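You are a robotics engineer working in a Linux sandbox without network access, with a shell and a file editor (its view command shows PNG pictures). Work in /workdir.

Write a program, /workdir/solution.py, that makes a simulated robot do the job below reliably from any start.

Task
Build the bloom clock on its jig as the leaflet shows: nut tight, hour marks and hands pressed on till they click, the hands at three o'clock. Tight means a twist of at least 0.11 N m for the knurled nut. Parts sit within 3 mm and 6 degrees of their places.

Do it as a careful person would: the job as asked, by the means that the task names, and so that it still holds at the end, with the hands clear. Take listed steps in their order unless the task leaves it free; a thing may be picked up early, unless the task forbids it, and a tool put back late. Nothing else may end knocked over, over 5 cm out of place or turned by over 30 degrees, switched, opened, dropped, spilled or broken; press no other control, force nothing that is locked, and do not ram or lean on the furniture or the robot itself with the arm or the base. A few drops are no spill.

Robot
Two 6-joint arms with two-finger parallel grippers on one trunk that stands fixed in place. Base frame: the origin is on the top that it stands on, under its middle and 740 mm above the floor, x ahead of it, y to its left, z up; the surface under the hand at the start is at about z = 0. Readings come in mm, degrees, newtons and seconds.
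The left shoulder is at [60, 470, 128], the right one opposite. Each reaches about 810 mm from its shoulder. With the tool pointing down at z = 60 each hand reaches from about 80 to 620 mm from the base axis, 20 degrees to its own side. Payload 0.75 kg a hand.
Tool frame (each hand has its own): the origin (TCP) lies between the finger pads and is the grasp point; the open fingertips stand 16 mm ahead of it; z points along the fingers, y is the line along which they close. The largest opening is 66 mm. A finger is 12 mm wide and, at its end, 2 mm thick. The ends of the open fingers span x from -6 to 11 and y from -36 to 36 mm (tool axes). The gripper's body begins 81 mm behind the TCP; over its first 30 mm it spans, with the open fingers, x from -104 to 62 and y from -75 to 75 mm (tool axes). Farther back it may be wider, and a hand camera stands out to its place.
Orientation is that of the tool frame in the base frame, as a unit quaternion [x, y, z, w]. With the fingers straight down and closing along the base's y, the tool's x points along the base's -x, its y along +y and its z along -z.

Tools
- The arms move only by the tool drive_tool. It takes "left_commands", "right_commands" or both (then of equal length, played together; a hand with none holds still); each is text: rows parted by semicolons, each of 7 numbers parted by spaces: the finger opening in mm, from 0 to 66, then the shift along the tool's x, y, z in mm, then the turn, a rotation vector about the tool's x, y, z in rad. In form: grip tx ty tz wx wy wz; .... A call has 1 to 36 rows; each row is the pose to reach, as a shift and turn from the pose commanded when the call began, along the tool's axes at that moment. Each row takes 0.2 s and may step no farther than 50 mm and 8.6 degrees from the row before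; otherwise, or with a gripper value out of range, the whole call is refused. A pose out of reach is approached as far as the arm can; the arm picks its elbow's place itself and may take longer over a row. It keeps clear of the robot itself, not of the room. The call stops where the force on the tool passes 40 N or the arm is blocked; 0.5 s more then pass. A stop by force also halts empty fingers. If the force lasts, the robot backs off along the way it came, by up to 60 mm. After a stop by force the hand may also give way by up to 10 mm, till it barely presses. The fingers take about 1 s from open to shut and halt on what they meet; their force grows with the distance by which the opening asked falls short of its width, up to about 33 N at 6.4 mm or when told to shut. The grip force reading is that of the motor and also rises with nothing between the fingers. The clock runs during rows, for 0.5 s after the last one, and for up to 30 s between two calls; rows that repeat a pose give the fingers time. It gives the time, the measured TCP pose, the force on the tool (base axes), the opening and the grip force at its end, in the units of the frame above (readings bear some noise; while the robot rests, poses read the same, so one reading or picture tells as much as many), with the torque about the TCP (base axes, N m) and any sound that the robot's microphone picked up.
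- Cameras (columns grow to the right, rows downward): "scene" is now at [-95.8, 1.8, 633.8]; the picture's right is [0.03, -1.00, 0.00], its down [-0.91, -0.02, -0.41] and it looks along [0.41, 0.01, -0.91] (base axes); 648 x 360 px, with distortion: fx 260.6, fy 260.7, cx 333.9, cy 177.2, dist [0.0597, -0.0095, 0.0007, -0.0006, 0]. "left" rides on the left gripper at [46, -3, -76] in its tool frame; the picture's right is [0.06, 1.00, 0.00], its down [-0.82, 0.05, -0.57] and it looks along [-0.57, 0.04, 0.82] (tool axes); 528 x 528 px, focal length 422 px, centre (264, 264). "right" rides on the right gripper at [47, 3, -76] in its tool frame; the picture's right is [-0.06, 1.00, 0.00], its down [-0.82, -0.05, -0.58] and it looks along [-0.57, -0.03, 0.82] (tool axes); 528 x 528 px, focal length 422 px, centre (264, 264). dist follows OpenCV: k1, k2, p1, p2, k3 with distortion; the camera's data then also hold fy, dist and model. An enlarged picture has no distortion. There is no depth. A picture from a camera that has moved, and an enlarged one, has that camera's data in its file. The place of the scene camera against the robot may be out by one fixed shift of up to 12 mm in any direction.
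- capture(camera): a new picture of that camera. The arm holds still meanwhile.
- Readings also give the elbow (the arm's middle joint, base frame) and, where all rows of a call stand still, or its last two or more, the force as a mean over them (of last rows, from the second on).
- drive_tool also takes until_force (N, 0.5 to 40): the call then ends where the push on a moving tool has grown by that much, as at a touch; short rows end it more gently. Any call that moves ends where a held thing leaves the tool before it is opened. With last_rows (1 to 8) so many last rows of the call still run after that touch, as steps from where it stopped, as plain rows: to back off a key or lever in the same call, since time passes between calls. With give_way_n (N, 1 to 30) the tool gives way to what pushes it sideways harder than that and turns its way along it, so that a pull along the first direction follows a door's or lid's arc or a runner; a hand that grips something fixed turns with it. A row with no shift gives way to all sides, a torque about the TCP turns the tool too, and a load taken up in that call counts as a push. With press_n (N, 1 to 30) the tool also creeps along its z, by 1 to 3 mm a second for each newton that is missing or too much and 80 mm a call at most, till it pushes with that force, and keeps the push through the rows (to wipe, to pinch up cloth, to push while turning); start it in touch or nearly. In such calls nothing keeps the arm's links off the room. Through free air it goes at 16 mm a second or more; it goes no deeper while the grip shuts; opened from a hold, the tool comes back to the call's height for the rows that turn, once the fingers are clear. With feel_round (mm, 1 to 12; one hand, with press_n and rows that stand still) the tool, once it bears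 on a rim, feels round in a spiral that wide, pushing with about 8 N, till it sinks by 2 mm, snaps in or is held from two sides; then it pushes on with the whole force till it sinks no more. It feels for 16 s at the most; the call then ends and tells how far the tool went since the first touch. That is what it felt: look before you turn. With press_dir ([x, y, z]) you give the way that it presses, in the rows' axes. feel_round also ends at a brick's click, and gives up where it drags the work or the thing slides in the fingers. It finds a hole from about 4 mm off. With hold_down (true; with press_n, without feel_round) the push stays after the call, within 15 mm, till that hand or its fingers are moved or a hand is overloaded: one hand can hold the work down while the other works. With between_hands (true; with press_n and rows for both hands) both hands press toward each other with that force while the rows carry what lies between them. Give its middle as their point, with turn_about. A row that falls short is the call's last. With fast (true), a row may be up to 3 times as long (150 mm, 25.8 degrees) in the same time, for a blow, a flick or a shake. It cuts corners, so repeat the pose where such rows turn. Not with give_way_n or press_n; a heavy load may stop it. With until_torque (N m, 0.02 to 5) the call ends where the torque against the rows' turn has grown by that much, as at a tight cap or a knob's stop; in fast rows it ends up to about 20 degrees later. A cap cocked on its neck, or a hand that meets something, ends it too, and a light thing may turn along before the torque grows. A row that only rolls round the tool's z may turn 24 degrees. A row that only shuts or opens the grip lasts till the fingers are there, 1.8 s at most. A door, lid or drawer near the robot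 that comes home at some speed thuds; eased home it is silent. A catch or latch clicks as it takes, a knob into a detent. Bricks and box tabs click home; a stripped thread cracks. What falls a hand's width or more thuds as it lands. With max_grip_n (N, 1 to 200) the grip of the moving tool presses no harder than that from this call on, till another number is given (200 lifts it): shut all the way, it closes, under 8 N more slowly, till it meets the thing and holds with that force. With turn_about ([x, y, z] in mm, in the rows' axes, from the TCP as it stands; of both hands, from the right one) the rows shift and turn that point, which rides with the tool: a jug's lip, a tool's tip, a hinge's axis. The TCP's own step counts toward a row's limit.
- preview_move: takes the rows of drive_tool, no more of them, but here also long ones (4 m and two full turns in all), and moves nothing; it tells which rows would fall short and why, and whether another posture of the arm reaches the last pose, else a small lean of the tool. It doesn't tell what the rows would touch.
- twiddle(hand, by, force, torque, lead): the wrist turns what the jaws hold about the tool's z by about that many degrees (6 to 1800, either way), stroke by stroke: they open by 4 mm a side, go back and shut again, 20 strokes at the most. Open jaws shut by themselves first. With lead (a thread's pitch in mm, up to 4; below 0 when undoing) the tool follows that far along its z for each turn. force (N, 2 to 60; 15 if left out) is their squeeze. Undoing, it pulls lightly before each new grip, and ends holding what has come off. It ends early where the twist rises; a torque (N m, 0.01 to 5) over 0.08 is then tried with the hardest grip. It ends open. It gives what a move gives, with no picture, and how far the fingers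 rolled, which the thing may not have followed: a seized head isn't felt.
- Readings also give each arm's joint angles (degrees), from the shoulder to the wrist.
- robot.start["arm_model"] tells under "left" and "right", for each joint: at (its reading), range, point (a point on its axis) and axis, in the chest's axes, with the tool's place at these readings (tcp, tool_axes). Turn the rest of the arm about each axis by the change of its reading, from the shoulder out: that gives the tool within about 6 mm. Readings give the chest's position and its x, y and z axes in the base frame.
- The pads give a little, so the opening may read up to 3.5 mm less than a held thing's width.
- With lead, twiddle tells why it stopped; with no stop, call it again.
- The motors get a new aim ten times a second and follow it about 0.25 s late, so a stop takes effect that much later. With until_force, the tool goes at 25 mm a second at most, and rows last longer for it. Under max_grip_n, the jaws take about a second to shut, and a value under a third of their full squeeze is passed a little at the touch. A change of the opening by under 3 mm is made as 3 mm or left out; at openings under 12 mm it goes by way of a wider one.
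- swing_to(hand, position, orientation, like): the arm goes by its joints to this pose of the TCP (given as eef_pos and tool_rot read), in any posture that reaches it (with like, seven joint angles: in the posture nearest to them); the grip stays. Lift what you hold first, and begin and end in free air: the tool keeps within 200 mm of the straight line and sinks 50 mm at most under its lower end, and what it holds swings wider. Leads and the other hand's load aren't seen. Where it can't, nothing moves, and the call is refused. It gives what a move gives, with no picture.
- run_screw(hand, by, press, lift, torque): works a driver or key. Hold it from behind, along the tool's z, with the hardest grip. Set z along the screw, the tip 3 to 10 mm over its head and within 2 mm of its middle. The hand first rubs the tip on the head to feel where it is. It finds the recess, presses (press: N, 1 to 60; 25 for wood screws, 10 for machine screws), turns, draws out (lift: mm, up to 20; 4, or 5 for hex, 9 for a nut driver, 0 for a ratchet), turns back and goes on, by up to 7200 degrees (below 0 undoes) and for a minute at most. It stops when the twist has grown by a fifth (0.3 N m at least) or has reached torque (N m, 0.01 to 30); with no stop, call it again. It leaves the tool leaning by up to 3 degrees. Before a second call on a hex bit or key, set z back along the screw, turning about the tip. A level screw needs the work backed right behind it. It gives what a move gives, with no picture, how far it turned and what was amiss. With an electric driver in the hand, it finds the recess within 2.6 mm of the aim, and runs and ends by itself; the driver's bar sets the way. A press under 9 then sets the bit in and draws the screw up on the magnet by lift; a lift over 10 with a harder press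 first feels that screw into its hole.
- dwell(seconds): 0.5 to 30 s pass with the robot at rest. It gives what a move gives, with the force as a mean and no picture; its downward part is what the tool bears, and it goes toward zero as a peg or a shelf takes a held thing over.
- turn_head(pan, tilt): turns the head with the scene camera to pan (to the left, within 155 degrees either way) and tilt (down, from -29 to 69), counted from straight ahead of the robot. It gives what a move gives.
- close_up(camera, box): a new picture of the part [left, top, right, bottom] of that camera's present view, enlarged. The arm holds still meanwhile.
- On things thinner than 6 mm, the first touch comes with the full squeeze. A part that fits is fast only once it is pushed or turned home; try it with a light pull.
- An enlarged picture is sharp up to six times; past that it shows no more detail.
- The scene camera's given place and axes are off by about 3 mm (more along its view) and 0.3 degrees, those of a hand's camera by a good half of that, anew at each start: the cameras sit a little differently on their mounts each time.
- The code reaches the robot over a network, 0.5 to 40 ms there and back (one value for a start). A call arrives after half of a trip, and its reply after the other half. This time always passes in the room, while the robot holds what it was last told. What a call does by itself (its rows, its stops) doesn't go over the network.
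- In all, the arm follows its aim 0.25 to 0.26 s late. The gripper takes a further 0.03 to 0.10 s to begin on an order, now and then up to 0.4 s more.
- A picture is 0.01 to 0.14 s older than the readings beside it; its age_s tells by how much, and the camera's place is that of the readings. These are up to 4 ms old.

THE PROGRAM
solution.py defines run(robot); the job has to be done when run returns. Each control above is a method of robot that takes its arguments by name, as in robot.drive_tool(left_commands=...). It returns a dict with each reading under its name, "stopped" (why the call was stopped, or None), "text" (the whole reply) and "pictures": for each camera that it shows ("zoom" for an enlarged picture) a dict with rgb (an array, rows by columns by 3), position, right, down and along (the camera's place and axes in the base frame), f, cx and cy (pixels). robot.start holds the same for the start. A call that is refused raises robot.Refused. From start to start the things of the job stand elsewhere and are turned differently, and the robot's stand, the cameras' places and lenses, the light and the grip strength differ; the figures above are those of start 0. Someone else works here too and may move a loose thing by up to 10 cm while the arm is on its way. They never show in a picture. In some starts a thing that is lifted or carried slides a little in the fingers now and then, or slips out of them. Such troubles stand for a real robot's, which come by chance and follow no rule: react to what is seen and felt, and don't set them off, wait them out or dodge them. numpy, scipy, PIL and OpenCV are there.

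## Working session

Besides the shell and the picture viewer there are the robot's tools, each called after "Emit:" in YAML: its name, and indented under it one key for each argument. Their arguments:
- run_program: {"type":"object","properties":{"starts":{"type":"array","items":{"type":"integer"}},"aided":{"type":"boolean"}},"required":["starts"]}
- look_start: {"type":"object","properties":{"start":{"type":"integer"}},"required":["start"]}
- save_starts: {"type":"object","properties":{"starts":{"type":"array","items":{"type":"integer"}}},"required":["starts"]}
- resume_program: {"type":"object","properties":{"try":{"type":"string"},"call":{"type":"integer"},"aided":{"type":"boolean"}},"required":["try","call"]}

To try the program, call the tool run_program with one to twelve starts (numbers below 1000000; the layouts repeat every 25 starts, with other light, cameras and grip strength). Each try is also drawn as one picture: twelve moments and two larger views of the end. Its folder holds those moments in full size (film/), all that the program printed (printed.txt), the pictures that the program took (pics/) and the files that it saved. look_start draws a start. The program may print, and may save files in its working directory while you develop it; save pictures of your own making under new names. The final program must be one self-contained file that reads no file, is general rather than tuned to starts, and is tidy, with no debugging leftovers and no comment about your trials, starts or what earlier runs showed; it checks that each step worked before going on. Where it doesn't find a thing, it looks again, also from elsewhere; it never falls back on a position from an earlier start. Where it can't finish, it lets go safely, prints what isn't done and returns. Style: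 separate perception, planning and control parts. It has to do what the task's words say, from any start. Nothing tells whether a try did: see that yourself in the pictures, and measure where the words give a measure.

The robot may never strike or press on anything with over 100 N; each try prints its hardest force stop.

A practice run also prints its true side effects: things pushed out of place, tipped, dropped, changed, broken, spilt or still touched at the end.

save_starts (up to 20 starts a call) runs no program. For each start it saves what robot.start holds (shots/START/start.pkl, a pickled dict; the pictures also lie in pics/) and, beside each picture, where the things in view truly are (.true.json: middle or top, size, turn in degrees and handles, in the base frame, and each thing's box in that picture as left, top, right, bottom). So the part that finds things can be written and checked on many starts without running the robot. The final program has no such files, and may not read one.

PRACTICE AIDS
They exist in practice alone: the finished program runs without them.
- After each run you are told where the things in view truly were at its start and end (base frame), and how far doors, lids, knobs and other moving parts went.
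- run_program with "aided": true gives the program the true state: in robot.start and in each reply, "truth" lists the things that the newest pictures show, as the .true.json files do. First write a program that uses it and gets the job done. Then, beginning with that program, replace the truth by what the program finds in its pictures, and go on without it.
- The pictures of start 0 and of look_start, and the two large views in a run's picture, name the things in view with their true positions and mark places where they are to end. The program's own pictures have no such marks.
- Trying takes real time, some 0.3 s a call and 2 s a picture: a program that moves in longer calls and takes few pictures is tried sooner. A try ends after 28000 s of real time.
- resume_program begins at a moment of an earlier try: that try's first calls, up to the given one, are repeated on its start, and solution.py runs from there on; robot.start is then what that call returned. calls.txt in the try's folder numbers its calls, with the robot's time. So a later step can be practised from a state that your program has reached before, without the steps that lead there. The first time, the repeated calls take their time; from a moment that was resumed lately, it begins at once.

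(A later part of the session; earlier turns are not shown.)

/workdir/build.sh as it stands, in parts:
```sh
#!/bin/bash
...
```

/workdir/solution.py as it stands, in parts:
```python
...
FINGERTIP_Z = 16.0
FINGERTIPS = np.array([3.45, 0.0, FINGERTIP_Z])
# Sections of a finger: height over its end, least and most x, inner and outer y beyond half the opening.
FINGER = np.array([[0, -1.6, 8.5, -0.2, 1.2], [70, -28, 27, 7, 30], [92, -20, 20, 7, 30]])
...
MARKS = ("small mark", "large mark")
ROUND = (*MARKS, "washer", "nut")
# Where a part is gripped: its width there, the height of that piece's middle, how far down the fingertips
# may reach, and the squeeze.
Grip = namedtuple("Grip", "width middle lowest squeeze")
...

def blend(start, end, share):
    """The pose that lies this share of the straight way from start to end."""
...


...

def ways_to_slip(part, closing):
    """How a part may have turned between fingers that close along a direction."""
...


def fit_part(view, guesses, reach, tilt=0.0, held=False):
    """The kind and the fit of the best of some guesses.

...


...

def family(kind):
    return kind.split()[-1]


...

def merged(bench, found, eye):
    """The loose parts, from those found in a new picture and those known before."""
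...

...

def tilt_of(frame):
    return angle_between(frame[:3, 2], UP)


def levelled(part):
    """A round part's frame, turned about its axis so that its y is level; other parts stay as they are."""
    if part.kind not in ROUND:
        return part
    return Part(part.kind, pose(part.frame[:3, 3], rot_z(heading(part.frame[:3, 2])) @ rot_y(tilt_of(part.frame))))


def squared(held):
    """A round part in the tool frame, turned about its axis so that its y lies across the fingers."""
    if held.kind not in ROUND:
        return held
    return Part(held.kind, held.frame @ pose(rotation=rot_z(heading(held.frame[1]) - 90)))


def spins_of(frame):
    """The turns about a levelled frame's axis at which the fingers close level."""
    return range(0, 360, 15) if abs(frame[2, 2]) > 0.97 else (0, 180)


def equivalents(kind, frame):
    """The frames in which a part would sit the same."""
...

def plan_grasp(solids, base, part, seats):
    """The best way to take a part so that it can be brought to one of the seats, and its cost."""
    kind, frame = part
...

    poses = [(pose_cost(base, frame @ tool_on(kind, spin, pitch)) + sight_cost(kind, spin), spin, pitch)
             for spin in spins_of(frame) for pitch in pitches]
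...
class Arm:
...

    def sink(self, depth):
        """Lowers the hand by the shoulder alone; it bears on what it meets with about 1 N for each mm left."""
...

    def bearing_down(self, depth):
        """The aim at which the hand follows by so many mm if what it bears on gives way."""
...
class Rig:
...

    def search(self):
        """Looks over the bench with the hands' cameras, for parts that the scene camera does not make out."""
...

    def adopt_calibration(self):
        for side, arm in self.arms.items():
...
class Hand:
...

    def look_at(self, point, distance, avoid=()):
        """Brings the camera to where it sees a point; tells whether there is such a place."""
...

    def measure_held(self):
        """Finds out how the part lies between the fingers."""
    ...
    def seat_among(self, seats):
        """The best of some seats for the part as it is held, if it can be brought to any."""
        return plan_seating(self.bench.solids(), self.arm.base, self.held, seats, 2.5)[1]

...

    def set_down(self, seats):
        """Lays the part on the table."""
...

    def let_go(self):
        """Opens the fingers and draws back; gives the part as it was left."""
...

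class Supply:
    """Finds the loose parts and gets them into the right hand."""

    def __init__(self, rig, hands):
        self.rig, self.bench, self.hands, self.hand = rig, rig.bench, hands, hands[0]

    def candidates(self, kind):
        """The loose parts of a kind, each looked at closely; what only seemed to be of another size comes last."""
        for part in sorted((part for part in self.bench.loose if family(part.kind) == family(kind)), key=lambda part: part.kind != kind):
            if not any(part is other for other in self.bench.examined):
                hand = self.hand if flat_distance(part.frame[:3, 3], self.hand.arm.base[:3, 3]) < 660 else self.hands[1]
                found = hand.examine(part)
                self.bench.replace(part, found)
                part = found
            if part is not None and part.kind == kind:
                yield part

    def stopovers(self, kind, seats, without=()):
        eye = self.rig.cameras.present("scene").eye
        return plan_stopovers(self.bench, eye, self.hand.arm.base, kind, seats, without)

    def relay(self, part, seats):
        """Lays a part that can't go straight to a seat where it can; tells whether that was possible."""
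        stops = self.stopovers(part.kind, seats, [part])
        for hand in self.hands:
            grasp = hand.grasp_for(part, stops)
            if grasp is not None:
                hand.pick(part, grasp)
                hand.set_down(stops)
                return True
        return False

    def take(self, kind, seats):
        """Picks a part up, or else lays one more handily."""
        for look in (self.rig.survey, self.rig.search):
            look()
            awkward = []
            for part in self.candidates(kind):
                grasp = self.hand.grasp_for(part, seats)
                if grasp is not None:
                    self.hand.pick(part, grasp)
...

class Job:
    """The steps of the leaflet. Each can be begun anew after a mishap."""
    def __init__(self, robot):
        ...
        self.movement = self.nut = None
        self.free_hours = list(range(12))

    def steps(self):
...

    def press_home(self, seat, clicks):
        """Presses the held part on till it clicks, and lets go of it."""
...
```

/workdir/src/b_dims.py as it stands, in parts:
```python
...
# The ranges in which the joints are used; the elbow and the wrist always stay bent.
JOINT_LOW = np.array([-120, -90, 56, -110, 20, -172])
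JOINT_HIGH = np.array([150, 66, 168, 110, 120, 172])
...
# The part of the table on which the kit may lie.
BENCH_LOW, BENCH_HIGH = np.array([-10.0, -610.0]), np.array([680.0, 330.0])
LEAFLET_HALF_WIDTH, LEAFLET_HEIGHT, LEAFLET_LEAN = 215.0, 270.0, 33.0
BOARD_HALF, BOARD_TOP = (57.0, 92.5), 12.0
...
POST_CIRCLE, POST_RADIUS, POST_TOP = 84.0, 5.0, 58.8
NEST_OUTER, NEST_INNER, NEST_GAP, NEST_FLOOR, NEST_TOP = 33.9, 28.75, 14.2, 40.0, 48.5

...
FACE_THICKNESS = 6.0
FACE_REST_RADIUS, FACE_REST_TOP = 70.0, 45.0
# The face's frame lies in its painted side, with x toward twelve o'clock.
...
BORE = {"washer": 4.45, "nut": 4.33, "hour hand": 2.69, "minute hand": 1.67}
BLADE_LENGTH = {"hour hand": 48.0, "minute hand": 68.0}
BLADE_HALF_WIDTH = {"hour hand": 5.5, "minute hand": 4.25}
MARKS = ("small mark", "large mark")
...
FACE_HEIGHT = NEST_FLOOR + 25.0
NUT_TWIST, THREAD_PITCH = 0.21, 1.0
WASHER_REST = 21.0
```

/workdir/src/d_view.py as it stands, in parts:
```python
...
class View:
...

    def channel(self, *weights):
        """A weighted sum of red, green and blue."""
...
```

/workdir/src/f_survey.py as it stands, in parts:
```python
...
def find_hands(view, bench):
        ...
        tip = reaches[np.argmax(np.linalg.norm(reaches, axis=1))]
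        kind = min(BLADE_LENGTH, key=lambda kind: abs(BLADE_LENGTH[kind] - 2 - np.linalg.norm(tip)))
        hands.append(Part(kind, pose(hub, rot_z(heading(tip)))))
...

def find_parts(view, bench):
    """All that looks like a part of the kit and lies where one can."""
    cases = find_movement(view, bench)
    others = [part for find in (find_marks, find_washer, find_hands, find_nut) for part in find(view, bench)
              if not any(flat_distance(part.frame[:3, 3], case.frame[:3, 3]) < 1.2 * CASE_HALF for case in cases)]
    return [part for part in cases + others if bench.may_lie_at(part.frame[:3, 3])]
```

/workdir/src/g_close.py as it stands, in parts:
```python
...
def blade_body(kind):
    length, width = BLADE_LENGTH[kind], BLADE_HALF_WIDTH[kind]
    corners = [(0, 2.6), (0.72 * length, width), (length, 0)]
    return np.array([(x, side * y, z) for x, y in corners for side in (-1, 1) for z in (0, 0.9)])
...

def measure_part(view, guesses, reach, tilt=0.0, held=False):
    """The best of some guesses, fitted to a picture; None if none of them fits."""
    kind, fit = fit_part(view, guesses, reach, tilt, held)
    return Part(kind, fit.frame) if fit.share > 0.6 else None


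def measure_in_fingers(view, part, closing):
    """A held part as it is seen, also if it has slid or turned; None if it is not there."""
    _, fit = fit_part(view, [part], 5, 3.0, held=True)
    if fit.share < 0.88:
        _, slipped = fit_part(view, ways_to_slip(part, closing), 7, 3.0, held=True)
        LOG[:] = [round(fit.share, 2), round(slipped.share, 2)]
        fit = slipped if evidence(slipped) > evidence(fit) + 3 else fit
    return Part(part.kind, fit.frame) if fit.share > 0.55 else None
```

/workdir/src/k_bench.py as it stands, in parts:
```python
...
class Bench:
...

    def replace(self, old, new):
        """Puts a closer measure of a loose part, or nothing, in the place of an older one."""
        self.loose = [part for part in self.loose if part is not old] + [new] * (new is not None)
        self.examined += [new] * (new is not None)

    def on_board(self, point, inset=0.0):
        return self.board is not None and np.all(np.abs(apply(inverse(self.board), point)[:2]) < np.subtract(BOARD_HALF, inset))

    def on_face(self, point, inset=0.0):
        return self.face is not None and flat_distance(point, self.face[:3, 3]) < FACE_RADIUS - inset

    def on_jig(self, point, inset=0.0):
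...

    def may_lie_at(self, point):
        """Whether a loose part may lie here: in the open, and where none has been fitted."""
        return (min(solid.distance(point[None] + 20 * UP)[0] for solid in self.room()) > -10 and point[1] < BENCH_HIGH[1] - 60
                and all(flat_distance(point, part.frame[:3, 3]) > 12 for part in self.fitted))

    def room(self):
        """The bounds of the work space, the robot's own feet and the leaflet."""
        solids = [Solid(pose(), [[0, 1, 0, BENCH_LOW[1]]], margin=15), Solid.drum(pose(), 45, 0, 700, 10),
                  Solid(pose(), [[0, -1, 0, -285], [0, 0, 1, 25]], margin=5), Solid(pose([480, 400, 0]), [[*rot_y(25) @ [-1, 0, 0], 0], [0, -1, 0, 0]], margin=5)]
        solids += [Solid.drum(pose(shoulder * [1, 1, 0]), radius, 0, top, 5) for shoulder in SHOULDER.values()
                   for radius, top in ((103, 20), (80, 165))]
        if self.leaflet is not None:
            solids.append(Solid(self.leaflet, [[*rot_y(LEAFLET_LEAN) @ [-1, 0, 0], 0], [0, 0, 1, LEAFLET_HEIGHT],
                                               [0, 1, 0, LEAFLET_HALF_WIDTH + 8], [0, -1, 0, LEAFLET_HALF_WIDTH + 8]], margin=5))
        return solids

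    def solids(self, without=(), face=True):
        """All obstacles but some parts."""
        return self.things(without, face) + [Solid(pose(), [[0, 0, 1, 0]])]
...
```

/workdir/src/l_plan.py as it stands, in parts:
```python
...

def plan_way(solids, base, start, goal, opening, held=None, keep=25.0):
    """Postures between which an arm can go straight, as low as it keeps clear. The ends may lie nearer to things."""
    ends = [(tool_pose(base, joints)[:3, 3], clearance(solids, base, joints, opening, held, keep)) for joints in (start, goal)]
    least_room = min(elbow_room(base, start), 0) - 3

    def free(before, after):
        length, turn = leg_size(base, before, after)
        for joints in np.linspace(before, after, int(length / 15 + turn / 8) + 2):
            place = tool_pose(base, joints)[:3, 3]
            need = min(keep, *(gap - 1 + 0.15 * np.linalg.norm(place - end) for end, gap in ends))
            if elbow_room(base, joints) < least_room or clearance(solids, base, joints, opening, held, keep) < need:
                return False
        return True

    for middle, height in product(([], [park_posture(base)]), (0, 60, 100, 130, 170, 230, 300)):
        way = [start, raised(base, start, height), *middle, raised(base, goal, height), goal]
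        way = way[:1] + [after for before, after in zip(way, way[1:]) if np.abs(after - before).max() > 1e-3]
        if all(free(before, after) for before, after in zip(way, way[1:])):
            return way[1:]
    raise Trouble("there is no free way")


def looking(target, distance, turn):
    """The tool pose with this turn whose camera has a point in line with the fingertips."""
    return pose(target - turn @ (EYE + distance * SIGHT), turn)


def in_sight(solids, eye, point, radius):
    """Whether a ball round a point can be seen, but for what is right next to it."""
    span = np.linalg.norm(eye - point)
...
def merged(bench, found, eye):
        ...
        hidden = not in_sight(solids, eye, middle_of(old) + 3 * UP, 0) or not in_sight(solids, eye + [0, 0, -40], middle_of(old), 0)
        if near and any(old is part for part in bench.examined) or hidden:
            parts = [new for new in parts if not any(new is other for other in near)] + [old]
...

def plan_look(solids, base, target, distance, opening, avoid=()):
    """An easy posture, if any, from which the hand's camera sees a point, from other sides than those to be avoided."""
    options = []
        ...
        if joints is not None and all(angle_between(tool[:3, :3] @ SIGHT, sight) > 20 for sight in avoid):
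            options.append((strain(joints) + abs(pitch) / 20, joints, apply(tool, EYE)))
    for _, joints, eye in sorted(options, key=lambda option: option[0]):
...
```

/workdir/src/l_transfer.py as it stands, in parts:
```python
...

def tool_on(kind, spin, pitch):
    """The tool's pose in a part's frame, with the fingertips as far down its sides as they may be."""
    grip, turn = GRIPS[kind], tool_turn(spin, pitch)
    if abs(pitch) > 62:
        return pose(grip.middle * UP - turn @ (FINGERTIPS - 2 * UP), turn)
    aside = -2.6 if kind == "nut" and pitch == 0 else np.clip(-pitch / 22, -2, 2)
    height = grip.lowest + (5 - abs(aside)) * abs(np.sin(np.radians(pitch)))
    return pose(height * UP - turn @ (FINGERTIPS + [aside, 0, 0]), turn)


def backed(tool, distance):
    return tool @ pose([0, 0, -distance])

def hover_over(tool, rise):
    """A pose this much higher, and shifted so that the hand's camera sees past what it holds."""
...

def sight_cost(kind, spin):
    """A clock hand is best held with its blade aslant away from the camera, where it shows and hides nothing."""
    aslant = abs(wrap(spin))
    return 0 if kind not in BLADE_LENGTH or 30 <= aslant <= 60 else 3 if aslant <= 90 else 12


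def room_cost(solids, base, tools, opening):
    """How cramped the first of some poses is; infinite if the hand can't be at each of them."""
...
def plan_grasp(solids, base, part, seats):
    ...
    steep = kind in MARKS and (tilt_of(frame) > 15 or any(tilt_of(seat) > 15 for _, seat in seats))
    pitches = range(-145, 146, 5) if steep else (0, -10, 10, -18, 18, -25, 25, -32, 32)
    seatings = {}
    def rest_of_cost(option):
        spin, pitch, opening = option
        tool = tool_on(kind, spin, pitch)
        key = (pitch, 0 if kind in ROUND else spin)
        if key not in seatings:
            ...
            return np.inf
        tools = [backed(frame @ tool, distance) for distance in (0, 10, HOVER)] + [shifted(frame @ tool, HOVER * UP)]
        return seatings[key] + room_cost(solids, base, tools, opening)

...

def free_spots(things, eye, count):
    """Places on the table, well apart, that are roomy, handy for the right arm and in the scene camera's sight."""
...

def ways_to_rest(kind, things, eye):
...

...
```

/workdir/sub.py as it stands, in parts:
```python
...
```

View /workdir/tmp/a.png

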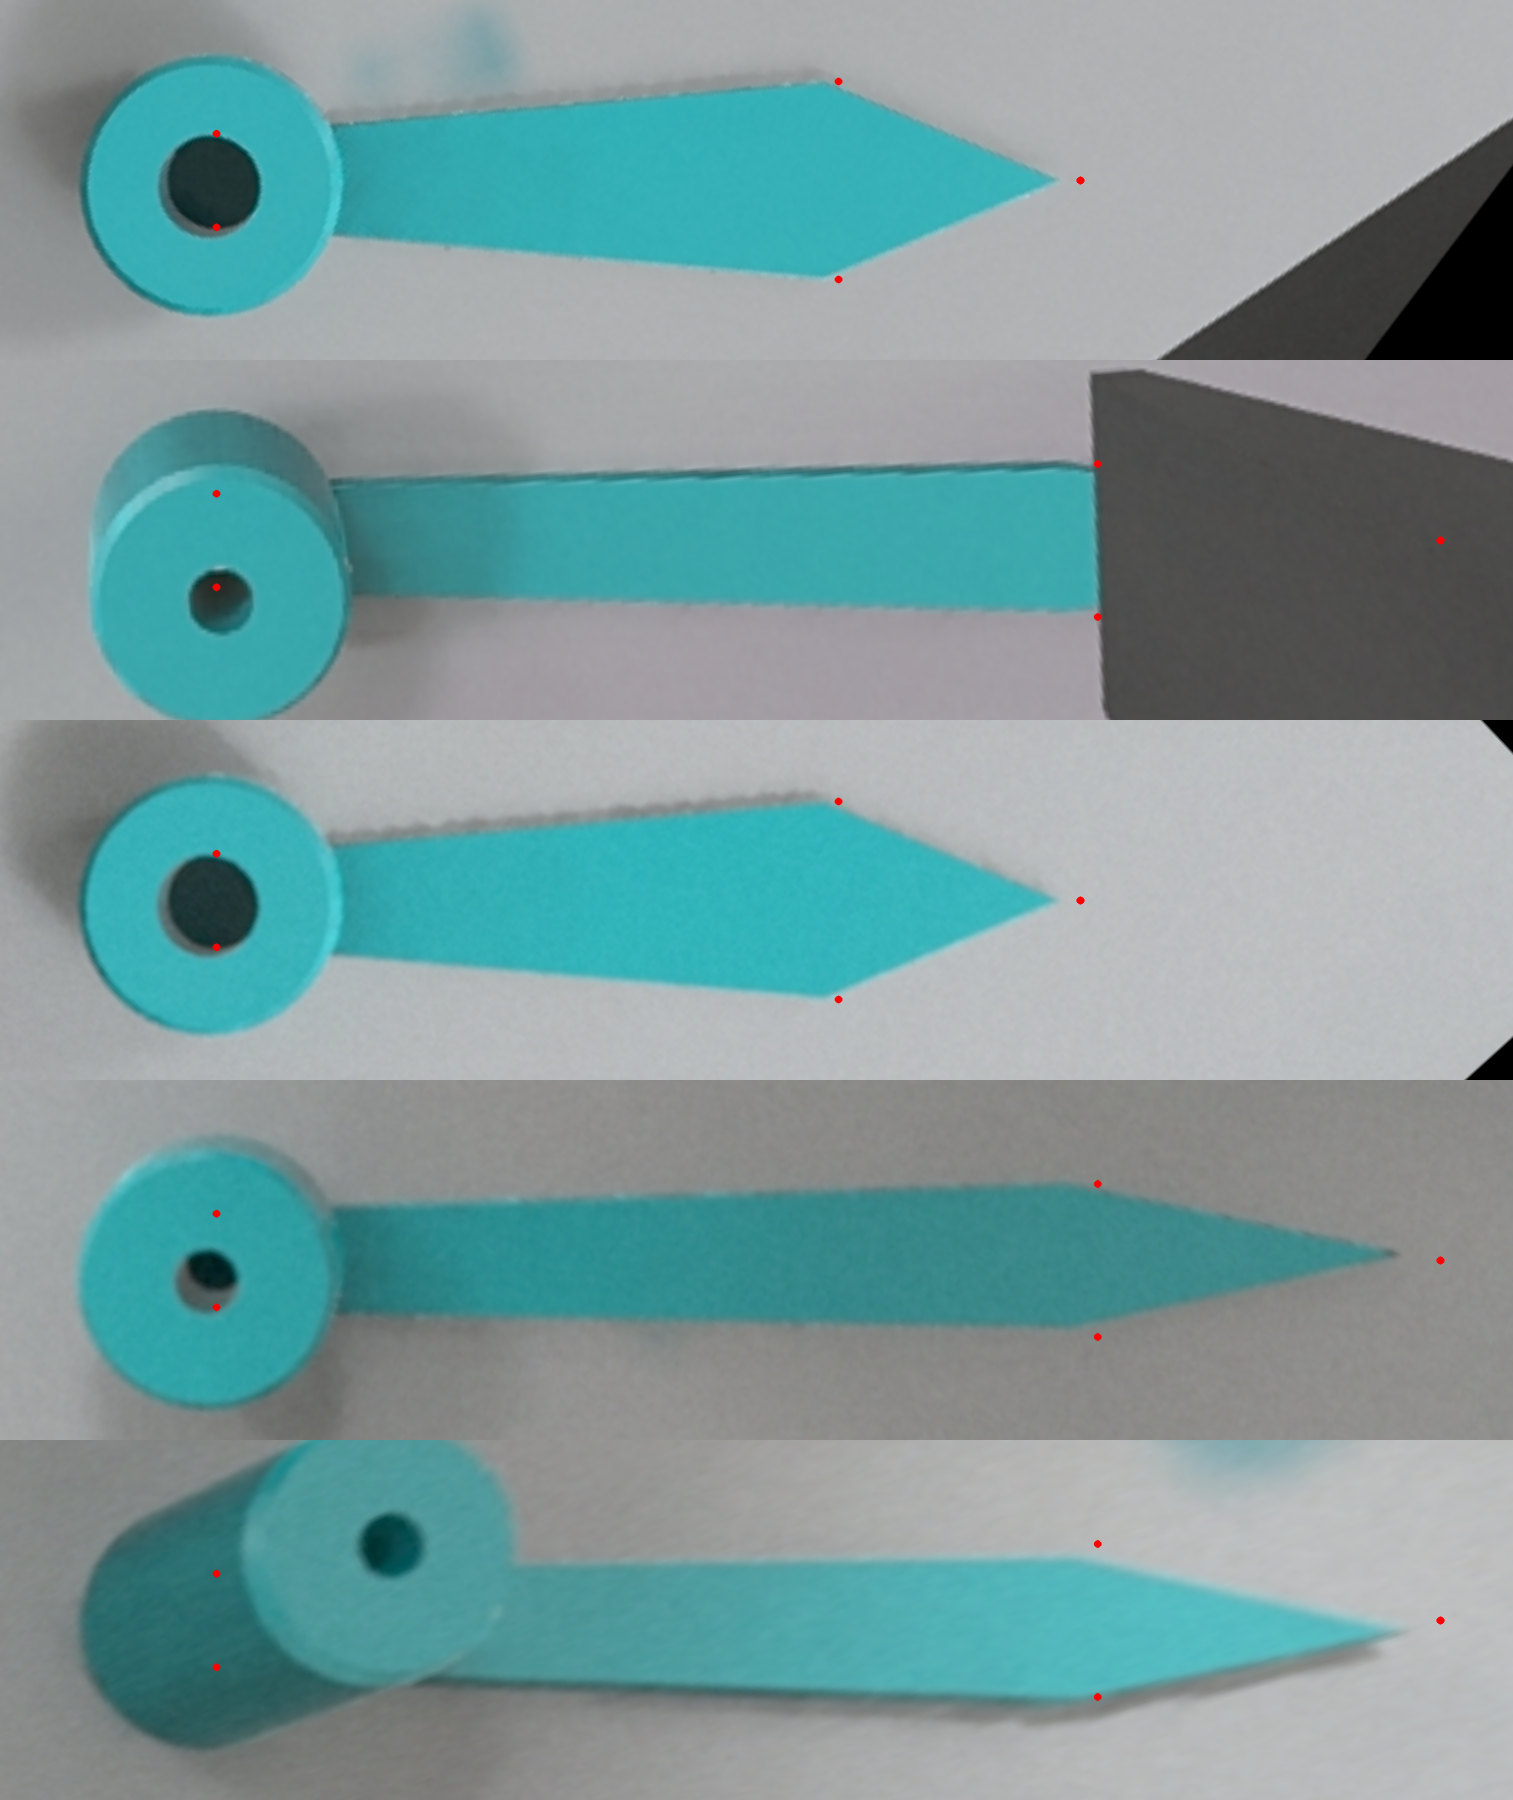

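```bash
cd /workdir; cp -r src /tmp/src_036; cat > tmp/ed.py <<'EOF'
from sub import *
# ---- dimensions
sub('b_dims','JOINT_LOW = np.array([-120, -90, 56,','JOINT_LOW = np.array([-120, -90, 38,')
sub('b_dims','''BENCH_LOW, BENCH_HIGH = np.array([-10.0, -610.0]), np.array([680.0, 330.0])
''','''BENCH_LOW, BENCH_HIGH = np.array([-10.0, -660.0]), np.array([680.0, 350.0])
''')
sub('b_dims','''NEST_OUTER, NEST_INNER,''','''# The jig is screwed to the bench. In its frame: the wall, and the next work place with the corner of its leaflet.
WALL_Y, NEIGHBOUR_Y, NEIGHBOUR_LEAFLET = -541.0, 400.0, np.array([165.0, 455.0, 0.0])
NEST_OUTER, NEST_INNER,''')
sub('b_dims','FACE_REST_RADIUS, FACE_REST_TOP = 70.0','FACE_REST_RADIUS, FACE_REST_TOP = 48.0')
sub('b_dims','''{"hour hand": 48.0, "minute hand": 68.0}''','''{"hour hand": 47.0, "minute hand": 66.0}''')
sub('b_dims','''{"hour hand": 5.5, "minute hand": 4.25}''','''{"hour hand": 5.45, "minute hand": 4.0}''')
sub('b_dims','NUT_TWIST, THREAD_PITCH = 0.21','NUT_TWIST, THREAD_PITCH = 0.22')
sub('g_close','corners = [(0, 2.6), (0.72','corners = [(5.5, 2.93), (0.72')
sub('f_survey','abs(BLADE_LENGTH[kind] - 2 -','abs(BLADE_LENGTH[kind] - 1 -')
# ---- view
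sub('d_view','''    def channel(self, *weights):''','''    def paint_over(self, corners, colour, spare):
        """Blots out a convex body, and so many pixels round it."""
        hull = cv2.convexHull(self.project(corners).astype(np.int32))
        cv2.fillConvexPoly(self.rgb, hull, colour)
        cv2.polylines(self.rgb, [hull], True, colour, 2 * spare + 1)
        self.channels = {}

    def channel(self, *weights):''')
between('f_survey','def find_parts(',None,'''def find_parts(view, bench):
    """All that looks like a loose part of the kit and lies where one can."""
    for part in bench.fitted:
        for corners in (apply(part.frame, body) for body in bodies_of(part.kind)):
            if not bench.on_face(corners[0]) or corners[:, 2].max() > bench.face[2, 3] + 1:
                view.paint_over(corners, (100, 100, 100), 4)
    cases = find_movement(view, bench)
    others = [part for find in (find_marks, find_washer, find_hands, find_nut) for part in find(view, bench)
              if not any(flat_distance(part.frame[:3, 3], case.frame[:3, 3]) < 1.2 * CASE_HALF for case in cases)]
    return [part for part in cases + others if bench.may_lie_at(part.frame[:3, 3])]
''')
# ---- close measures
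between('g_close','def measure_part(','def measure_in_fingers','''def measure_part(view, guesses, reach, tilt=0.0, held=False):
    """The best of some guesses, fitted to a picture; None if none of them fits."""
    kind, fit = fit_part(view, guesses, reach, tilt, held)
    return Part(kind, fit.frame) if fit.share > 0.6 else None


def measure_loose(view, part):
    """How a part that was found roughly lies, also if that is higher or lower than was thought; None if it is not made out."""
    kind, fit = fit_part(view, ways_to_lie(part), 16 if part.kind == "movement" else 10)
    turns = (0, 0, 0 if kind in ROUND else 3) if abs(fit.frame[2, 2]) > 0.97 else (4, 4, 0)
    free = fit_outline([view], outline_of(kind), fit.frame, (8, 8, 8, *turns))
    LOG.append(("free", round(fit.share, 2), round(free.share, 2), round(free.frame[2, 3] - fit.frame[2, 3], 1)))
    if kind != "movement" and 2.5 < abs(free.frame[2, 3] - fit.frame[2, 3]) and free.frame[2, 3] > -1.5 and free.share > max(fit.share, 0.8):
        fit = free
    return levelled(Part(kind, fit.frame)) if fit.share > 0.68 else None


''')
# ---- bench
between('k_bench','    def replace(self','    def on_board','''    def replace(self, old, new):
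        """Puts a closer measure of a loose part, or nothing, in the place of an older one."""
        self.loose = [part for part in self.loose if part is not old and (new is None or not same_part(part, new))]
        if new is not None:
            self.loose.append(new)
            self.examined.append(new)

    def is_examined(self, part):
        return any(part is other for other in self.examined)

''')
between('k_bench','    def may_lie_at(','    def solids(','''    def may_lie_at(self, point):
        """Whether a loose part may lie here, in the open part of this work place."""
        return min(solid.distance(point[None] + 12 * UP)[0] + solid.margin for solid in self.room()) > 0

    def room(self):
        """The robot's own feet, the bounds of the work place and the leaflet."""
        solids = [Solid.drum(pose(), 45, 0, 700, 10)]
        solids += [Solid.drum(pose(shoulder * [1, 1, 0]), radius, 0, top, 5) for shoulder in SHOULDER.values()
                   for radius, top in ((103, 20), (80, 165))]
        if self.jig is not None:
            solids += [Solid(self.jig, [[0, 1, 0, WALL_Y]], margin=10), Solid(self.jig, [[0, -1, 0, -NEIGHBOUR_Y], [0, 0, 1, 25]], margin=5),
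                       Solid(self.jig @ pose(NEIGHBOUR_LEAFLET), [[*rot_y(25) @ [-1, 0, 0], 0], [0, -1, 0, 0]], margin=5)]
        if self.leaflet is not None:
            solids.append(Solid(self.leaflet, [[*rot_y(LEAFLET_LEAN) @ [-1, 0, 0], 0], [0, 0, 1, LEAFLET_HEIGHT],
                                               [0, 1, 0, LEAFLET_HALF_WIDTH + 8], [0, -1, 0, LEAFLET_HALF_WIDTH + 8]], margin=5))
        return solids

''')
sub('l_plan','if near and any(old is part for part in bench.examined) or hidden:','if near and bench.is_examined(old) or hidden:')
# ---- ways
between('l_plan','def plan_way(','def looking(','''def plan_way(solids, base, start, goal, opening, held=None, keep=25.0):
    """Postures between which an arm can go straight, as low as it keeps clear. The ends may lie nearer to things."""
    ends = [(tool_pose(base, joints)[:3, 3], clearance(solids, base, joints, opening, held, keep)) for joints in (start, goal)]
    least_room = min(elbow_room(base, start), 0) - 3

    def free(before, after, growth):
        length, turn = leg_size(base, before, after)
        for joints in np.linspace(before, after, int(length / 15 + turn / 8) + 2):
            place = tool_pose(base, joints)[:3, 3]
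            need = min(keep, *(gap - 1 + growth * np.linalg.norm(place - end) for end, gap in ends))
            if elbow_room(base, joints) < least_room or clearance(solids, base, joints, opening, held, keep) < need:
                return False
        return True

    def drawn_back(joints, distance):
        result = posture(base, backed(tool_pose(base, joints), distance))
        return joints if result is None else result

    for growth, (first, last) in product((0.15, 0.03), product((0, 45), repeat=2)):
        out, back = drawn_back(start, first), drawn_back(goal, last)
        for middle, height in product(([], [park_posture(base)]), (0, 60, 100, 130, 170, 230, 300)):
            way = [start, out, raised(base, out, height), *middle, raised(base, back, height), back, goal]
            way = way[:1] + [after for before, after in zip(way, way[1:]) if np.abs(after - before).max() > 1e-3]
            if all(free(before, after, growth) for before, after in zip(way, way[1:])):
                return way[1:]
    raise Trouble("there is no free way")


''')
sub('l_plan','''def plan_look(solids, base, target, distance, opening, avoid=()):
    """An easy posture, if any, from which the hand's camera sees a point, from other sides than those to be avoided."""''','''def plan_look(solids, base, target, distance, opening, avoid=(), best_pitch=0):
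    """An easy posture, if any, from which the hand's camera sees a point, from other sides than those to be avoided."""''')
sub('l_plan','strain(joints) + abs(pitch) / 20','strain(joints) + abs(pitch - best_pitch) / 20')
# ---- grasps
between('l_transfer','def tool_on(','def backed(','''def tool_on(kind, spin, pitch):
    """The tool's pose in a part's frame, with the fingertips as far down its sides as they may be."""
    grip, turn, slant = GRIPS[kind], tool_turn(spin, pitch), wrap(pitch, 180)
    if abs(slant) > 62:
        return pose(grip.middle * UP - turn @ (FINGERTIPS - 2 * UP), turn)
    aside = -2.6 if kind == "nut" and pitch == 0 else np.clip(-slant / 22, -2, 2)
    beyond = grip.middle - grip.lowest - (5 - abs(aside)) * abs(np.sin(np.radians(slant)))
    return pose((grip.middle + beyond * np.sign(turn[2, 2])) * UP - turn @ (FINGERTIPS + [aside, 0, 0]), turn)


''')
between('l_transfer','def sight_cost(','def room_cost(','''def sight_cost(kind, spin):
    """A clock hand is best held with its blade aslant toward the camera, where it shows and hides nothing."""
    aslant = abs(wrap(spin))
    return 0 if kind not in BLADE_LENGTH or 105 <= aslant <= 150 else 2 if aslant in (0, 90) else np.inf


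''')
sub('l_transfer','''    pitches = range(-145, 146, 5) if steep else (0, -10, 10, -18, 18, -25, 25, -32, 32)''','''    pitches = range(-175, 181, 5) if steep else {sense * pitch for pitch in (0, 10, 18, 25, 32, 39, 46) for sense in (-1, 1)}''')
sub('l_transfer','''def free_spots(''','''def plan_rough_grasp(solids, base, part):
    """Any hold on a part for which there is room, across whichever of its sides; None if there is none."""
    corners = apply(part.frame, np.concatenate([turned_body(piece) for piece in PIECES[part.kind]]))
    options = []
    for yaw, pitch, aside in product(range(0, 360, 10), (0, -15, 15, -30, 30), (0, -2.5, 2.5, -4.5, 4.5)):
        turn = tool_turn(yaw, pitch)
        across = (corners - middle_of(part)) @ turn[:, 1]
        tips = middle_of(part) + turn[:, 1] * (across.max() + across.min()) / 2
        tips[2] = corners[:, 2].min() + 0.3 * np.ptp(corners[:, 2]) + 4 * abs(np.sin(np.radians(pitch)))
        tool = pose(tips - turn @ (FINGERTIPS + [aside, 0, 0]), turn)
        options.append((pose_cost(base, tool) + abs(aside) + np.ptp(across) / 2, Grasp(inverse(part.frame) @ tool, np.ptp(across) + 4.5)))
    return cheapest(options, lambda grasp: room_cost(solids, base, approach(part.frame @ grasp.tool), grasp.opening))[1]


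def free_spots(''')
sub('l_transfer','''        tools = [backed(frame @ tool, distance) for distance in (0, 10, HOVER)] + [shifted(frame @ tool, HOVER * UP)]
        return seatings[key] + room_cost(solids, base, tools, opening)''','''        return seatings[key] + room_cost(solids, base, approach(frame @ tool_on(kind, spin, pitch)), opening)''')
sub('l_transfer','''        tool = tool_on(kind, spin, pitch)
        key =''','''        key =''')
sub('l_transfer','''def hover_over(''','''def approach(tool):
    """The poses by which a hand comes to a grasp and leaves it."""
    return [backed(tool, distance) for distance in (0, 10, HOVER)] + [shifted(tool, HOVER * UP)]


def hover_over(''')
between('l_transfer','def ways_to_rest(','def plan_stopovers(','''def ways_to_rest(kind, things, eye, turn=None):
    """Ways to lay a part on a free spot of the table: so that it stays, or else leaning as it does with a turn."""
    if turn is not None:
        turns = [rot_z(way) @ turn for way in range(0, 360, 30)]
    else:
        turns = [rot_z(way) for way in range(0, 360, 45 if kind in BLADE_LENGTH else 360)]
        turns += [rot_z(way) @ rot_y(90) for way in range(0, 360, 45) if kind in MARKS]
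    parts = [resting(kind, spot, 0, turn) for spot in free_spots(things, eye, 3) for turn in turns]
    return [part for part in parts if min(thing.distance(part_balls(part)[:, :3]).min() for thing in things) > 10]


''')
EOF
python3 tmp/ed.py && echo ok
```

```text
ok
```

```bash
cd /workdir; cat > tmp/ed.py <<'EOF'
from sub import *
# ---- helpers that several parts use go to the geometry
between('l_transfer','def tilt_of(','def squared(','')
between('l_plan','def family(','def merged(','')
sub('c_geometry','''def blend(''','''def tilt_of(frame):
    return angle_between(frame[:3, 2], UP)


def levelled(part):
    """A round part's frame, turned about its axis so that its y is level; other parts stay as they are."""
    if part.kind not in ROUND:
        return part
    return Part(part.kind, pose(part.frame[:3, 3], rot_z(heading(part.frame[:3, 2])) @ rot_y(tilt_of(part.frame))))


def family(kind):
    return kind.split()[-1]


def same_part(one, other):
    return family(one.kind) == family(other.kind) and flat_distance(middle_of(one), middle_of(other)) < 8


def backed(tool, distance):
    return tool @ pose([0, 0, -distance])


def blend(''')
between('l_transfer','def backed(','def approach(','')
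sub('l_transfer','''def plan_grasp(solids, base, part, seats):
    """The best way to take a part so that it can be brought to one of the seats, and its cost."""''','''def plan_grasp(solids, base, part, seats, final=True):
    """The best way to take a part so that it can be brought to one of the seats, final ones or not, and its cost."""''')
sub('l_transfer','''+ sight_cost(kind, spin), spin, pitch)''','''+ (sight_cost(kind, spin) if final else 0), spin, pitch)''')
sub('l_transfer','''def free_spots(''','''def plan_tap(solids, base, top, opening):
    """The tool pose that sets the corners of both fingertips on a point."""
    tools = [pose(top - turn @ FINGER_CORNER, turn) for turn in (tool_turn(yaw, 8) for yaw in range(0, 360, 15))]
    _, tool = cheapest([(pose_cost(base, tool), tool) for tool in tools], lambda tool: room_cost(solids, base, approach(tool), opening))
    if tool is None:
        raise Trouble("there is no room to press from above")
    return tool


def free_spots(''')
sub('b_dims','''FINGERTIPS = np.array([3.45, 0.0, FINGERTIP_Z])
''','''FINGERTIPS, FINGER_CORNER = np.array([3.45, 0.0, FINGERTIP_Z]), np.array([-1.4, 0.0, FINGERTIP_Z])
''')
# ---- arm
between('m_arm','    def sink(','    def bearing_down','''    def sink(self, depth, shake=0.0):
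        """Lowers the hand by the shoulder alone, and shakes it by so many mm; it bears on what it meets with about 1 N for each mm left."""
        start, shoulder = self.joints, np.eye(6)[1]
        rates = self.rates(self.tool[:3, 3])
        turn = -depth / rates[1, 2]
        aims = [self.aim_for(start + share * turn * shoulder, np.sign(turn) * shoulder) for share in gentle_shares(abs(depth) / 3)]
        swing = self.FRICTION + shake / np.maximum(np.linalg.norm(rates, axis=1), 1.0)
        rounds = [aims[-1] + swing * [x, 0, 0, 0, y, 0] for x, y, _ in circle(1.0, 0.0, 6)] * (2 if shake else 0)
        self.drive(aims + rounds + aims[-1:])

''')
# ---- rig
between('p_rig','    def search(','    def adopt_calibration','')
# ---- hand
between('q_hand','    def look_at(','    def measure_held','''    def look_at(self, point, distance, avoid=(), best_pitch=0):
        """Brings the camera to where it sees a point; tells whether there is such a place."""
        joints = plan_look(self.bench.solids(), self.arm.base, point, distance, 50, avoid, best_pitch)
        if joints is not None:
            self.arm.grip = 50.0
            self.travel(joints)
        return joints is not None

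    def examine(self, part):
        """How a loose part lies, as seen from near by; None if it is not made out."""
        sights = []
        while len(sights) < 2 and self.look_at(middle_of(part), 185, sights):
            sights.append(self.arm.tool[:3, :3] @ SIGHT)
            view = self.view_of(part, 12)
            found = measure_loose(view, part)
            trace("examine", view, found, part=part)
            if found is not None:
                return found
        return None

    def pick(self, part, grasp):
        """Takes a part that has been examined, and lifts it clear."""
        arm = self.arm
        arm.grip = grasp.opening
        self.travel(posture(arm.base, backed(part.frame @ grasp.tool, HOVER)))
        view = self.view_of(part, 6)
        seen = measure_part(view, [part], 4, 0.0 if abs(part.frame[2, 2]) > 0.97 else 2.0)
        trace("hover", view, seen, part=part, lean=angle_between(arm.tool[:3, 2], -UP), pitch=angle_between(grasp.tool[:3, 2], -UP))
        self.bench.replace(part, None)
        if seen is None:
            raise Trouble(f"the {part.kind} is no longer where it was")
        tool = seen.frame @ grasp.tool
        arm.slide(backed(tool, 3))
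        arm.settle(FINGERTIPS, apply(tool, FINGERTIPS), 0.45, tool[:3, 2], 0.7)
        self.hold(seen)
        arm.set_grip(0, GRIPS[part.kind].squeeze)
        trace("gripped", None, None, opening=arm.opening, off=apply(inverse(tool) @ arm.tool, FINGERTIPS) - FINGERTIPS)
        arm.slide(shifted(arm.tool, HOVER * UP))

''')
between('q_hand','    def set_down(','    def let_go','''    def set_down(self, seats, measure=True):
        """Lays the part on the table."""
        seat = self.hover(seats)
        if measure:
            with suppress(Trouble):
                self.measure_held()
        self.arm.slide(shifted(seat @ inverse(self.held.frame), 4 * UP))
        self.arm.sink(self.height_over(seat))
        self.bench.loose.append(self.let_go())

    def lower(self, seat):
        """Threads the part into or onto what takes it, and lets it down as far as it goes without force."""
        arm, (kind, frame) = self.arm, self.held
        for height, within in GATES[kind]:
            arm.slide(shifted(seat @ inverse(frame), (height + 3) * UP))
            arm.settle(frame[:3, 3], seat[:3, 3] + height * UP, within)
        for shake in (0, 0.2, 0.4, 0.6, 0.9):
            arm.sink(self.height_over(seat) - LOOSE_HEIGHT[kind] + 1.5 + 2 * shake, shake)
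            trace("sunk", None, None, off=self.part.frame[:3, 3] - seat[:3, 3])
            if self.height_over(seat) < LOOSE_HEIGHT[kind] + 1.3:
                return
        if kind not in PRESSED or self.height_over(seat) > GATES[kind][-1][0] - 2:
            raise Trouble(f"the {kind} does not go into its place")

    def press(self, point, clicks, forces):
        """Presses down with a point of the tool frame, no harder than it takes to hear one more click than so many."""
        for force in forces:
            if self.rig.link.clicks == clicks:
                self.arm.push(point, force, 2.0)

    def tap(self, part, clicks):
        """Presses with the fingertips on the top of a part that is not held."""
        arm, top = self.arm, apply(part.frame, PIECES[part.kind][-1][-1][1] * UP)
        arm.grip = 7.0 if part.kind in BORE else 2.0
        tool = plan_tap(self.bench.solids(self.bench.fitted[-1:]), arm.base, top, arm.grip)
        self.travel(posture(arm.base, shifted(tool, HOVER * UP)))
        arm.slide(shifted(tool, 4 * UP))
        arm.settle(FINGER_CORNER, top, 0.5)
        arm.sink(apply(arm.tool, FINGER_CORNER)[2] - top[2] + 1)
        trace("tap", None, None, off=apply(arm.tool, FINGER_CORNER) - top, opening=arm.opening)
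        self.press(FINGER_CORNER, clicks, (15, 22, 28, 34))
        arm.slide(shifted(arm.tool, HOVER * UP))

    def see_seated(self, part):
        """A part that should be in its seat, as it is seen from near by; None if it is not there."""
        for avoid in ((), [self.arm.tool[:3, :3] @ SIGHT]):
            if self.look_at(middle_of(part), 170, avoid):
                view = self.view_of(part, 8)
                seen = measure_part(view, ways_to_turn(part), 5, held=True)
                trace("seated", view, seen, part=part)
                if seen is not None and flat_distance(seen.frame[:3, 3], part.frame[:3, 3]) < 2.5:
                    return seen
        return None

''')
sub('b_dims','''ROUND = (*MARKS, "washer", "nut")
''','''ROUND = (*MARKS, "washer", "nut")
PRESSED = (*MARKS, *BLADE_LENGTH)
''')
between('g_close','def ways_to_slip(','def fit_part(','''def ways_to_turn(part):
    """How a part may have turned about its axis."""
    spins = [0] if part.kind in ROUND else np.arange(-24, 24.1, 2)
    return [Part(part.kind, part.frame @ pose(rotation=rot_z(spin))) for spin in spins]


def ways_to_slip(part, closing):
    """How a part may have turned between fingers that close along a direction."""
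    middle = pose(middle_of(part))
    pivots = [middle @ nudge(np.r_[0, 0, 0, angle * closing]) @ inverse(middle) for angle in range(-28, 29, 4)]
    return [Part(kind, pivot @ frame) for pivot in pivots for kind, frame in ways_to_turn(part)]


''')
sub('q_hand','''self.held, seats, 2.5)[1]''','''self.held, seats, 0.8)[1]''')
# ---- supply
between('s_job','class Supply:','class Job:','''class Supply:
    """Finds the loose parts and gets them into the right hand."""

    def __init__(self, rig, hands):
        self.rig, self.bench, self.hands, self.hand = rig, rig.bench, hands, hands[0]

    @property
    def eye(self):
        return self.rig.cameras.present("scene").eye

    def examined(self, part):
        """A loose part as it is known from a close look; None if nothing is made out there."""
        if self.bench.is_examined(part):
            return part
        hand = self.hand if flat_distance(part.frame[:3, 3], self.hand.arm.base[:3, 3]) < 660 else self.hands[1]
        found = hand.examine(part)
        self.bench.replace(part, found)
        return found

    def surveyed(self, kind):
        """What the scene camera takes for parts of a kind; what seems to be of another size comes last."""
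        self.rig.survey()
        return sorted((part for part in self.bench.loose if family(part.kind) == family(kind)), key=lambda part: part.kind != kind)

    def searched(self, kind):
        """What the hands' cameras, going over the bench, take for further parts of a kind."""
        for y, x in product((-200, -380, -20, 160, -520), (150, 330, 480)):
            hand = self.hands[y > 100]
            if hand.look_at(np.array([x, y, 70.0]), 240, best_pitch=30):
                view = overhead([self.rig.cameras.whole(hand.side)], BENCH_LOW, BENCH_HIGH, 1.5)
                found = [part for part in find_parts(view, self.bench) if family(part.kind) == family(kind)]
                trace("search", None, None, at=[x, y], n=len(found))
                yield from (part for part in found if flat_distance(part.frame[:3, 3], view.eye) < view.eye[2]
                            and not any(same_part(part, known) for known in self.bench.loose))

    def relay(self, part, seats):
        """Lays a part that can't go straight to a seat where it can; tells whether that was possible."""
        stops = plan_stopovers(self.bench, self.eye, self.hand.arm.base, part.kind, seats, [part])
        for hand in self.hands:
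            _, grasp = plan_grasp(self.bench.solids([part]), hand.arm.base, part, stops, final=False)
            if grasp is not None:
                hand.pick(part, grasp)
                hand.measure_held()
                hand.set_down(stops)
                return True
        return False

    def move_aside(self, part):
        """Takes a part in any way and lays it on a free spot as it is; tells whether that was possible."""
        for hand in self.hands:
            grasp = plan_rough_grasp(self.bench.solids([part]), hand.arm.base, part)
            if grasp is not None:
                trace("aside", None, None, p=part.frame[:3, 3], axis=part.frame[:3, 2], opening=grasp.opening)
                hand.pick(part, grasp)
                self.put_away(hand, hand.part.frame[:3, :3])
                return True
        return False

    def make_room(self, part):
        """Moves a cramped part aside, or else one of its neighbours; tells whether that was possible."""
        near = sorted(self.bench.loose, key=lambda other: flat_distance(middle_of(other), middle_of(part)))
        near = (self.examined(other) for other in near if flat_distance(middle_of(other), middle_of(part)) < 75)
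        return any(other is not None and self.move_aside(other) for other in near)

    def take(self, kind, seats):
        """Picks a part up, or else lays one more handily."""
        for look in (self.surveyed, self.searched):
            awkward = []
            for part in map(self.examined, look(kind)):
                if part is not None and part.kind == kind:
                    _, grasp = plan_grasp(self.bench.solids([part]), self.hand.arm.base, part, seats)
                    if grasp is not None:
                        self.hand.pick(part, grasp)
                        self.hand.measure_held()
                        return
                    awkward.append(part)
                    trace("awkward", None, None, p=part.frame[:3, 3], axis=part.frame[:3, 2])
                    if look == self.searched:
                        break
            if any(self.relay(part, seats) for part in awkward) or any(self.make_room(part) for part in awkward):
                return
        raise Trouble(f"no {kind} can be taken")

    def bring(self, kind, seats):
        """Gets a part into the hand and over one of some seats, and tells which."""
        hand = self.hand
        for _ in range(6):
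            if hand.held is None:
                self.take(kind, seats)
            if hand.held is not None and hand.held.kind == kind and hand.seat_among(seats) is not None:
                seat = hand.hover(seats)
                hand.measure_held()
                return seat
            if hand.held is not None:
                self.put_away(hand)
        raise Trouble(f"the {kind} can't be brought to its place")

    def put_away(self, hand, turn=None):
        """Lays a held part on a free spot: so that it stays, or else leaning as it does with a turn."""
        seats = [(0, part.frame) for part in ways_to_rest(hand.held.kind, self.bench.things(), self.eye, turn)]
        if turn is None and hand.seat_among(seats) is None:
            self.put_away(hand, hand.part.frame[:3, :3])
        else:
            hand.set_down(seats, measure=turn is None)

    def recover(self):
        for hand in self.hands:
            hand.recover()
            if hand.held is not None:
                try:
                    hand.measure_held()
                except Trouble:
                    self.put_away(hand, hand.part.frame[:3, :3])
            if hand.held is not None and hand is not self.hand:
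                self.put_away(hand)


''')
sub('s_job','''        self.free_hours = list(range(12))
''','''        self.clicks = None  # how many had been heard before a part was set in that is not home yet
''')
between('s_job','    def press_home(',None,'''    def set_in(self, seat, clicks):
        """Presses the held part into its seat, as hard as the grip allows, and lets go of it."""
        hand = self.hand
        hand.press(hand.held.frame[:3, 3], clicks, (10, 15, 20))
        trace("pushed", None, None, off=hand.part.frame[:3, 3] - seat[:3, 3], clicks=self.rig.link.clicks - clicks)
        self.bench.fitted.append(Part(hand.held.kind, seat))
        self.clicks = clicks
        hand.let_go()

    def press_home(self):
        """Presses from above on the part that was set in last, if it has not clicked yet."""
        part = self.bench.fitted[-1]
        if self.rig.link.clicks == self.clicks:
            seen = self.hand.see_seated(part)
            if seen is None:
                self.bench.fitted.pop()
                self.clicks = None
                raise Trouble(f"the {part.kind} has not stayed in its place")
            self.hand.tap(seen, self.clicks)
        if self.rig.link.clicks == self.clicks:
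            raise Trouble(f"the {part.kind} does not click")
        self.clicks = None

    def fit_mark(self, size):
        if self.clicks is None:
            face = self.bench.face
            holes = {hour: face @ pose(HOUR_HOLES[hour] - MARK_PIN * UP) for hour in range(12) if HOUR_SIZE[hour] == size}
            free = [hole for hole in holes.values() if not any(same_part(Part(size, hole), part) for part in self.bench.fitted)]
            seat = self.supply.bring(size, [(0, hole) for hole in free])
            hour = min(holes, key=lambda hour: flat_distance(holes[hour][:3, 3], seat[:3, 3]))
            hole = locate_hole(self.hand.close_view(apply(face, HOUR_HOLES[hour]), 14), face, hour)
            trace("hole", None, None, hour=hour, d=hole - apply(face, HOUR_HOLES[hour]), pitch=angle_between(self.hand.held.frame[:3, 2], -UP))
            seat, clicks = pose(hole - MARK_PIN * UP, seat[:3, :3]), self.rig.link.clicks
            self.hand.lower(seat)
            self.set_in(seat, clicks)
        self.press_home()

    def fit_hand(self, kind, hour):
        hand = self.hand
        if self.clicks is None:
            twelve = heading(self.bench.face[:3, 0] + self.bench.jig[:3, 0])
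            clicks, seat = self.rig.link.clicks, self.bring_to_shaft(kind, rot_z(twelve - 30 * hour))
            if self.rig.link.clicks == clicks:
                hand.measure_held()
                if abs(wrap(heading(hand.part.frame[:3, 0]) - heading(seat[:3, 0]))) > 2.0:
                    raise Trouble(f"the {kind} has turned in the fingers")
            self.set_in(seat, clicks)
        self.press_home()
        hand.see_seated(self.bench.fitted[-1])
''')
EOF
python3 tmp/ed.py && cat > exp/e16.py <<'EOF'
def job(robot):
    rig,stage=begin(robot,make); J=rig.extra['job']; hand=J.hand; arm=hand.arm; B=J.bench
    part=B.fitted[-1]; print(part.kind)
    seen=hand.see_seated(part)
    _,grasp=plan_grasp(B.solids(B.fitted),arm.base,seen,[(0,seen.frame)])
    def grip(seen):
        arm.grip=grasp.opening; hand.travel(posture(arm.base,backed(seen.frame@grasp.tool,HOVER)))
        tool=seen.frame@grasp.tool; arm.slide(backed(tool,3)); arm.settle(FINGERTIPS,apply(tool,FINGERTIPS),0.45,tool[:3,2],0.7); hand.hold(seen); arm.set_grip(0)
    grip(seen)
    for a in (3,6,9):
        goal=seen.frame@pose(rotation=rot_z(a))@grasp.tool; arm.slide(goal)
        trace('turned',None,None,h=heading(hand.part.frame[:3,0]),tq=arm.reply['right_ft_torque'])
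    hand.let_go(); seen=hand.see_seated(part)
    grip(seen)
    for f in (10,20,28):
        base=arm.aim_for(arm.joints); bias=arm.bias_for(arm.joints,hand.held.frame[:3,3],f*UP)
        arm.drive([base+s*bias for s in (.3,.6,1,1,1,1)]); trace('pull',None,None,f=f,z=hand.part.frame[:3,3],F=arm.reply['right_wrist_force'])
        if hand.part.frame[2,3]>seen.frame[2,3]+2.5: break
    arm.relax(); hand.measure_held(); hand.let_go(); seen=hand.see_seated(part); c=rig.link.clicks
    hand.tap(seen,c); trace('clicks',None,None,n=rig.link.clicks-c); hand.see_seated(part); rig.make_way()
EOF
./build.sh exp/trace.py exp/main.py exp/e16.py; python3 -c "import ast;ast.parse(open('solution.py').read())"
```

```text
(no output)
```

Emit:
resume_program:
  try: "036_start4"
  call: 951

```text
start 4: the program ran to its end; ended at 1162 s after 52 calls; force stops 1, the hardest at 40 N; side effects: none; picture: runs/037_start4/film.png
truly, at the start (base frame, mm): clock movement middle [434.0, -3.0, 25.0], turned -58.0 degrees; rubber washer middle [392.0, -377.0, 23.0], turned -99.0 degrees; painted clock face middle [362.0, 171.0, 48.0], turned -94.0 degrees; knurled nut middle [188.0, -179.0, 5.0], turned -18.0 degrees; large hour mark middle [417.0, -175.0, 7.0], turned -107.0 degrees; small hour mark middle [233.0, -129.0, 7.0], turned -157.0 degrees; small hour mark middle [313.0, -171.0, 6.0], turned 9.0 degrees; large hour mark middle [444.0, -274.0, 14.0], turned -99.0 degrees; small hour mark middle [273.0, -236.0, 7.0], turned 1.0 degrees; small hour mark middle [362.0, -334.0, 14.0], turned -99.0 degrees; large hour mark middle [438.0, -309.0, 14.0], turned -99.0 degrees; small hour mark middle [186.0, -116.0, 7.0], turned 118.0 degrees; small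 hour mark middle [408.0, -268.0, 14.0], turned -99.0 degrees; large hour mark middle [433.0, -345.0, 14.0], turned -99.0 degrees; small hour mark middle [301.0, -294.0, 7.0], turned -27.0 degrees; small hour mark middle [185.0, -218.0, 7.0], turned 64.0 degrees
truly, at the end (base frame, mm): clock movement middle [308.0, -60.0, 65.0], turned -90.0 degrees; painted clock face middle [308.0, -60.0, 62.0], turned -91.0 degrees; knurled nut middle [308.0, -60.0, 69.0], turned -12.0 degrees; small hour mark middle [372.0, -23.0, 67.0], turned -145.0 degrees; small hour mark middle [345.0, 4.0, 67.0], turned -141.0 degrees; large hour mark middle [234.0, -59.0, 67.0], turned -55.0 degrees; large hour mark middle [382.0, -61.0, 67.0], turned -86.0 degrees; small hour mark middle [271.0, 5.0, 67.0], turned 158.0 degrees; small hour mark middle [270.0, -123.0, 67.0], turned -71.0 degrees; large hour mark middle [307.0, -134.0, 67.0], turned -69.0 degrees; small hour mark middle [243.0, -96.0, 67.0], turned 0.0 degrees; small hour mark middle [244.0, -22.0, 67.0], turned 77.0 degrees; hour hand middle [307.0, -80.0, 79.0], turned -93.0 degrees; minute hand middle [293.0, -439.0, 4.0], turned -162.0 degrees; face rest middle [362.0, 171.0, 23.0], turned -94.0 degrees; pin holder middle [403.0, -303.0, 13.0], turned -99.0 degrees
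resumed /workdir/ckpt/036_start4_951_1086.9.pkl 1086.9
hour hand
EXC
```

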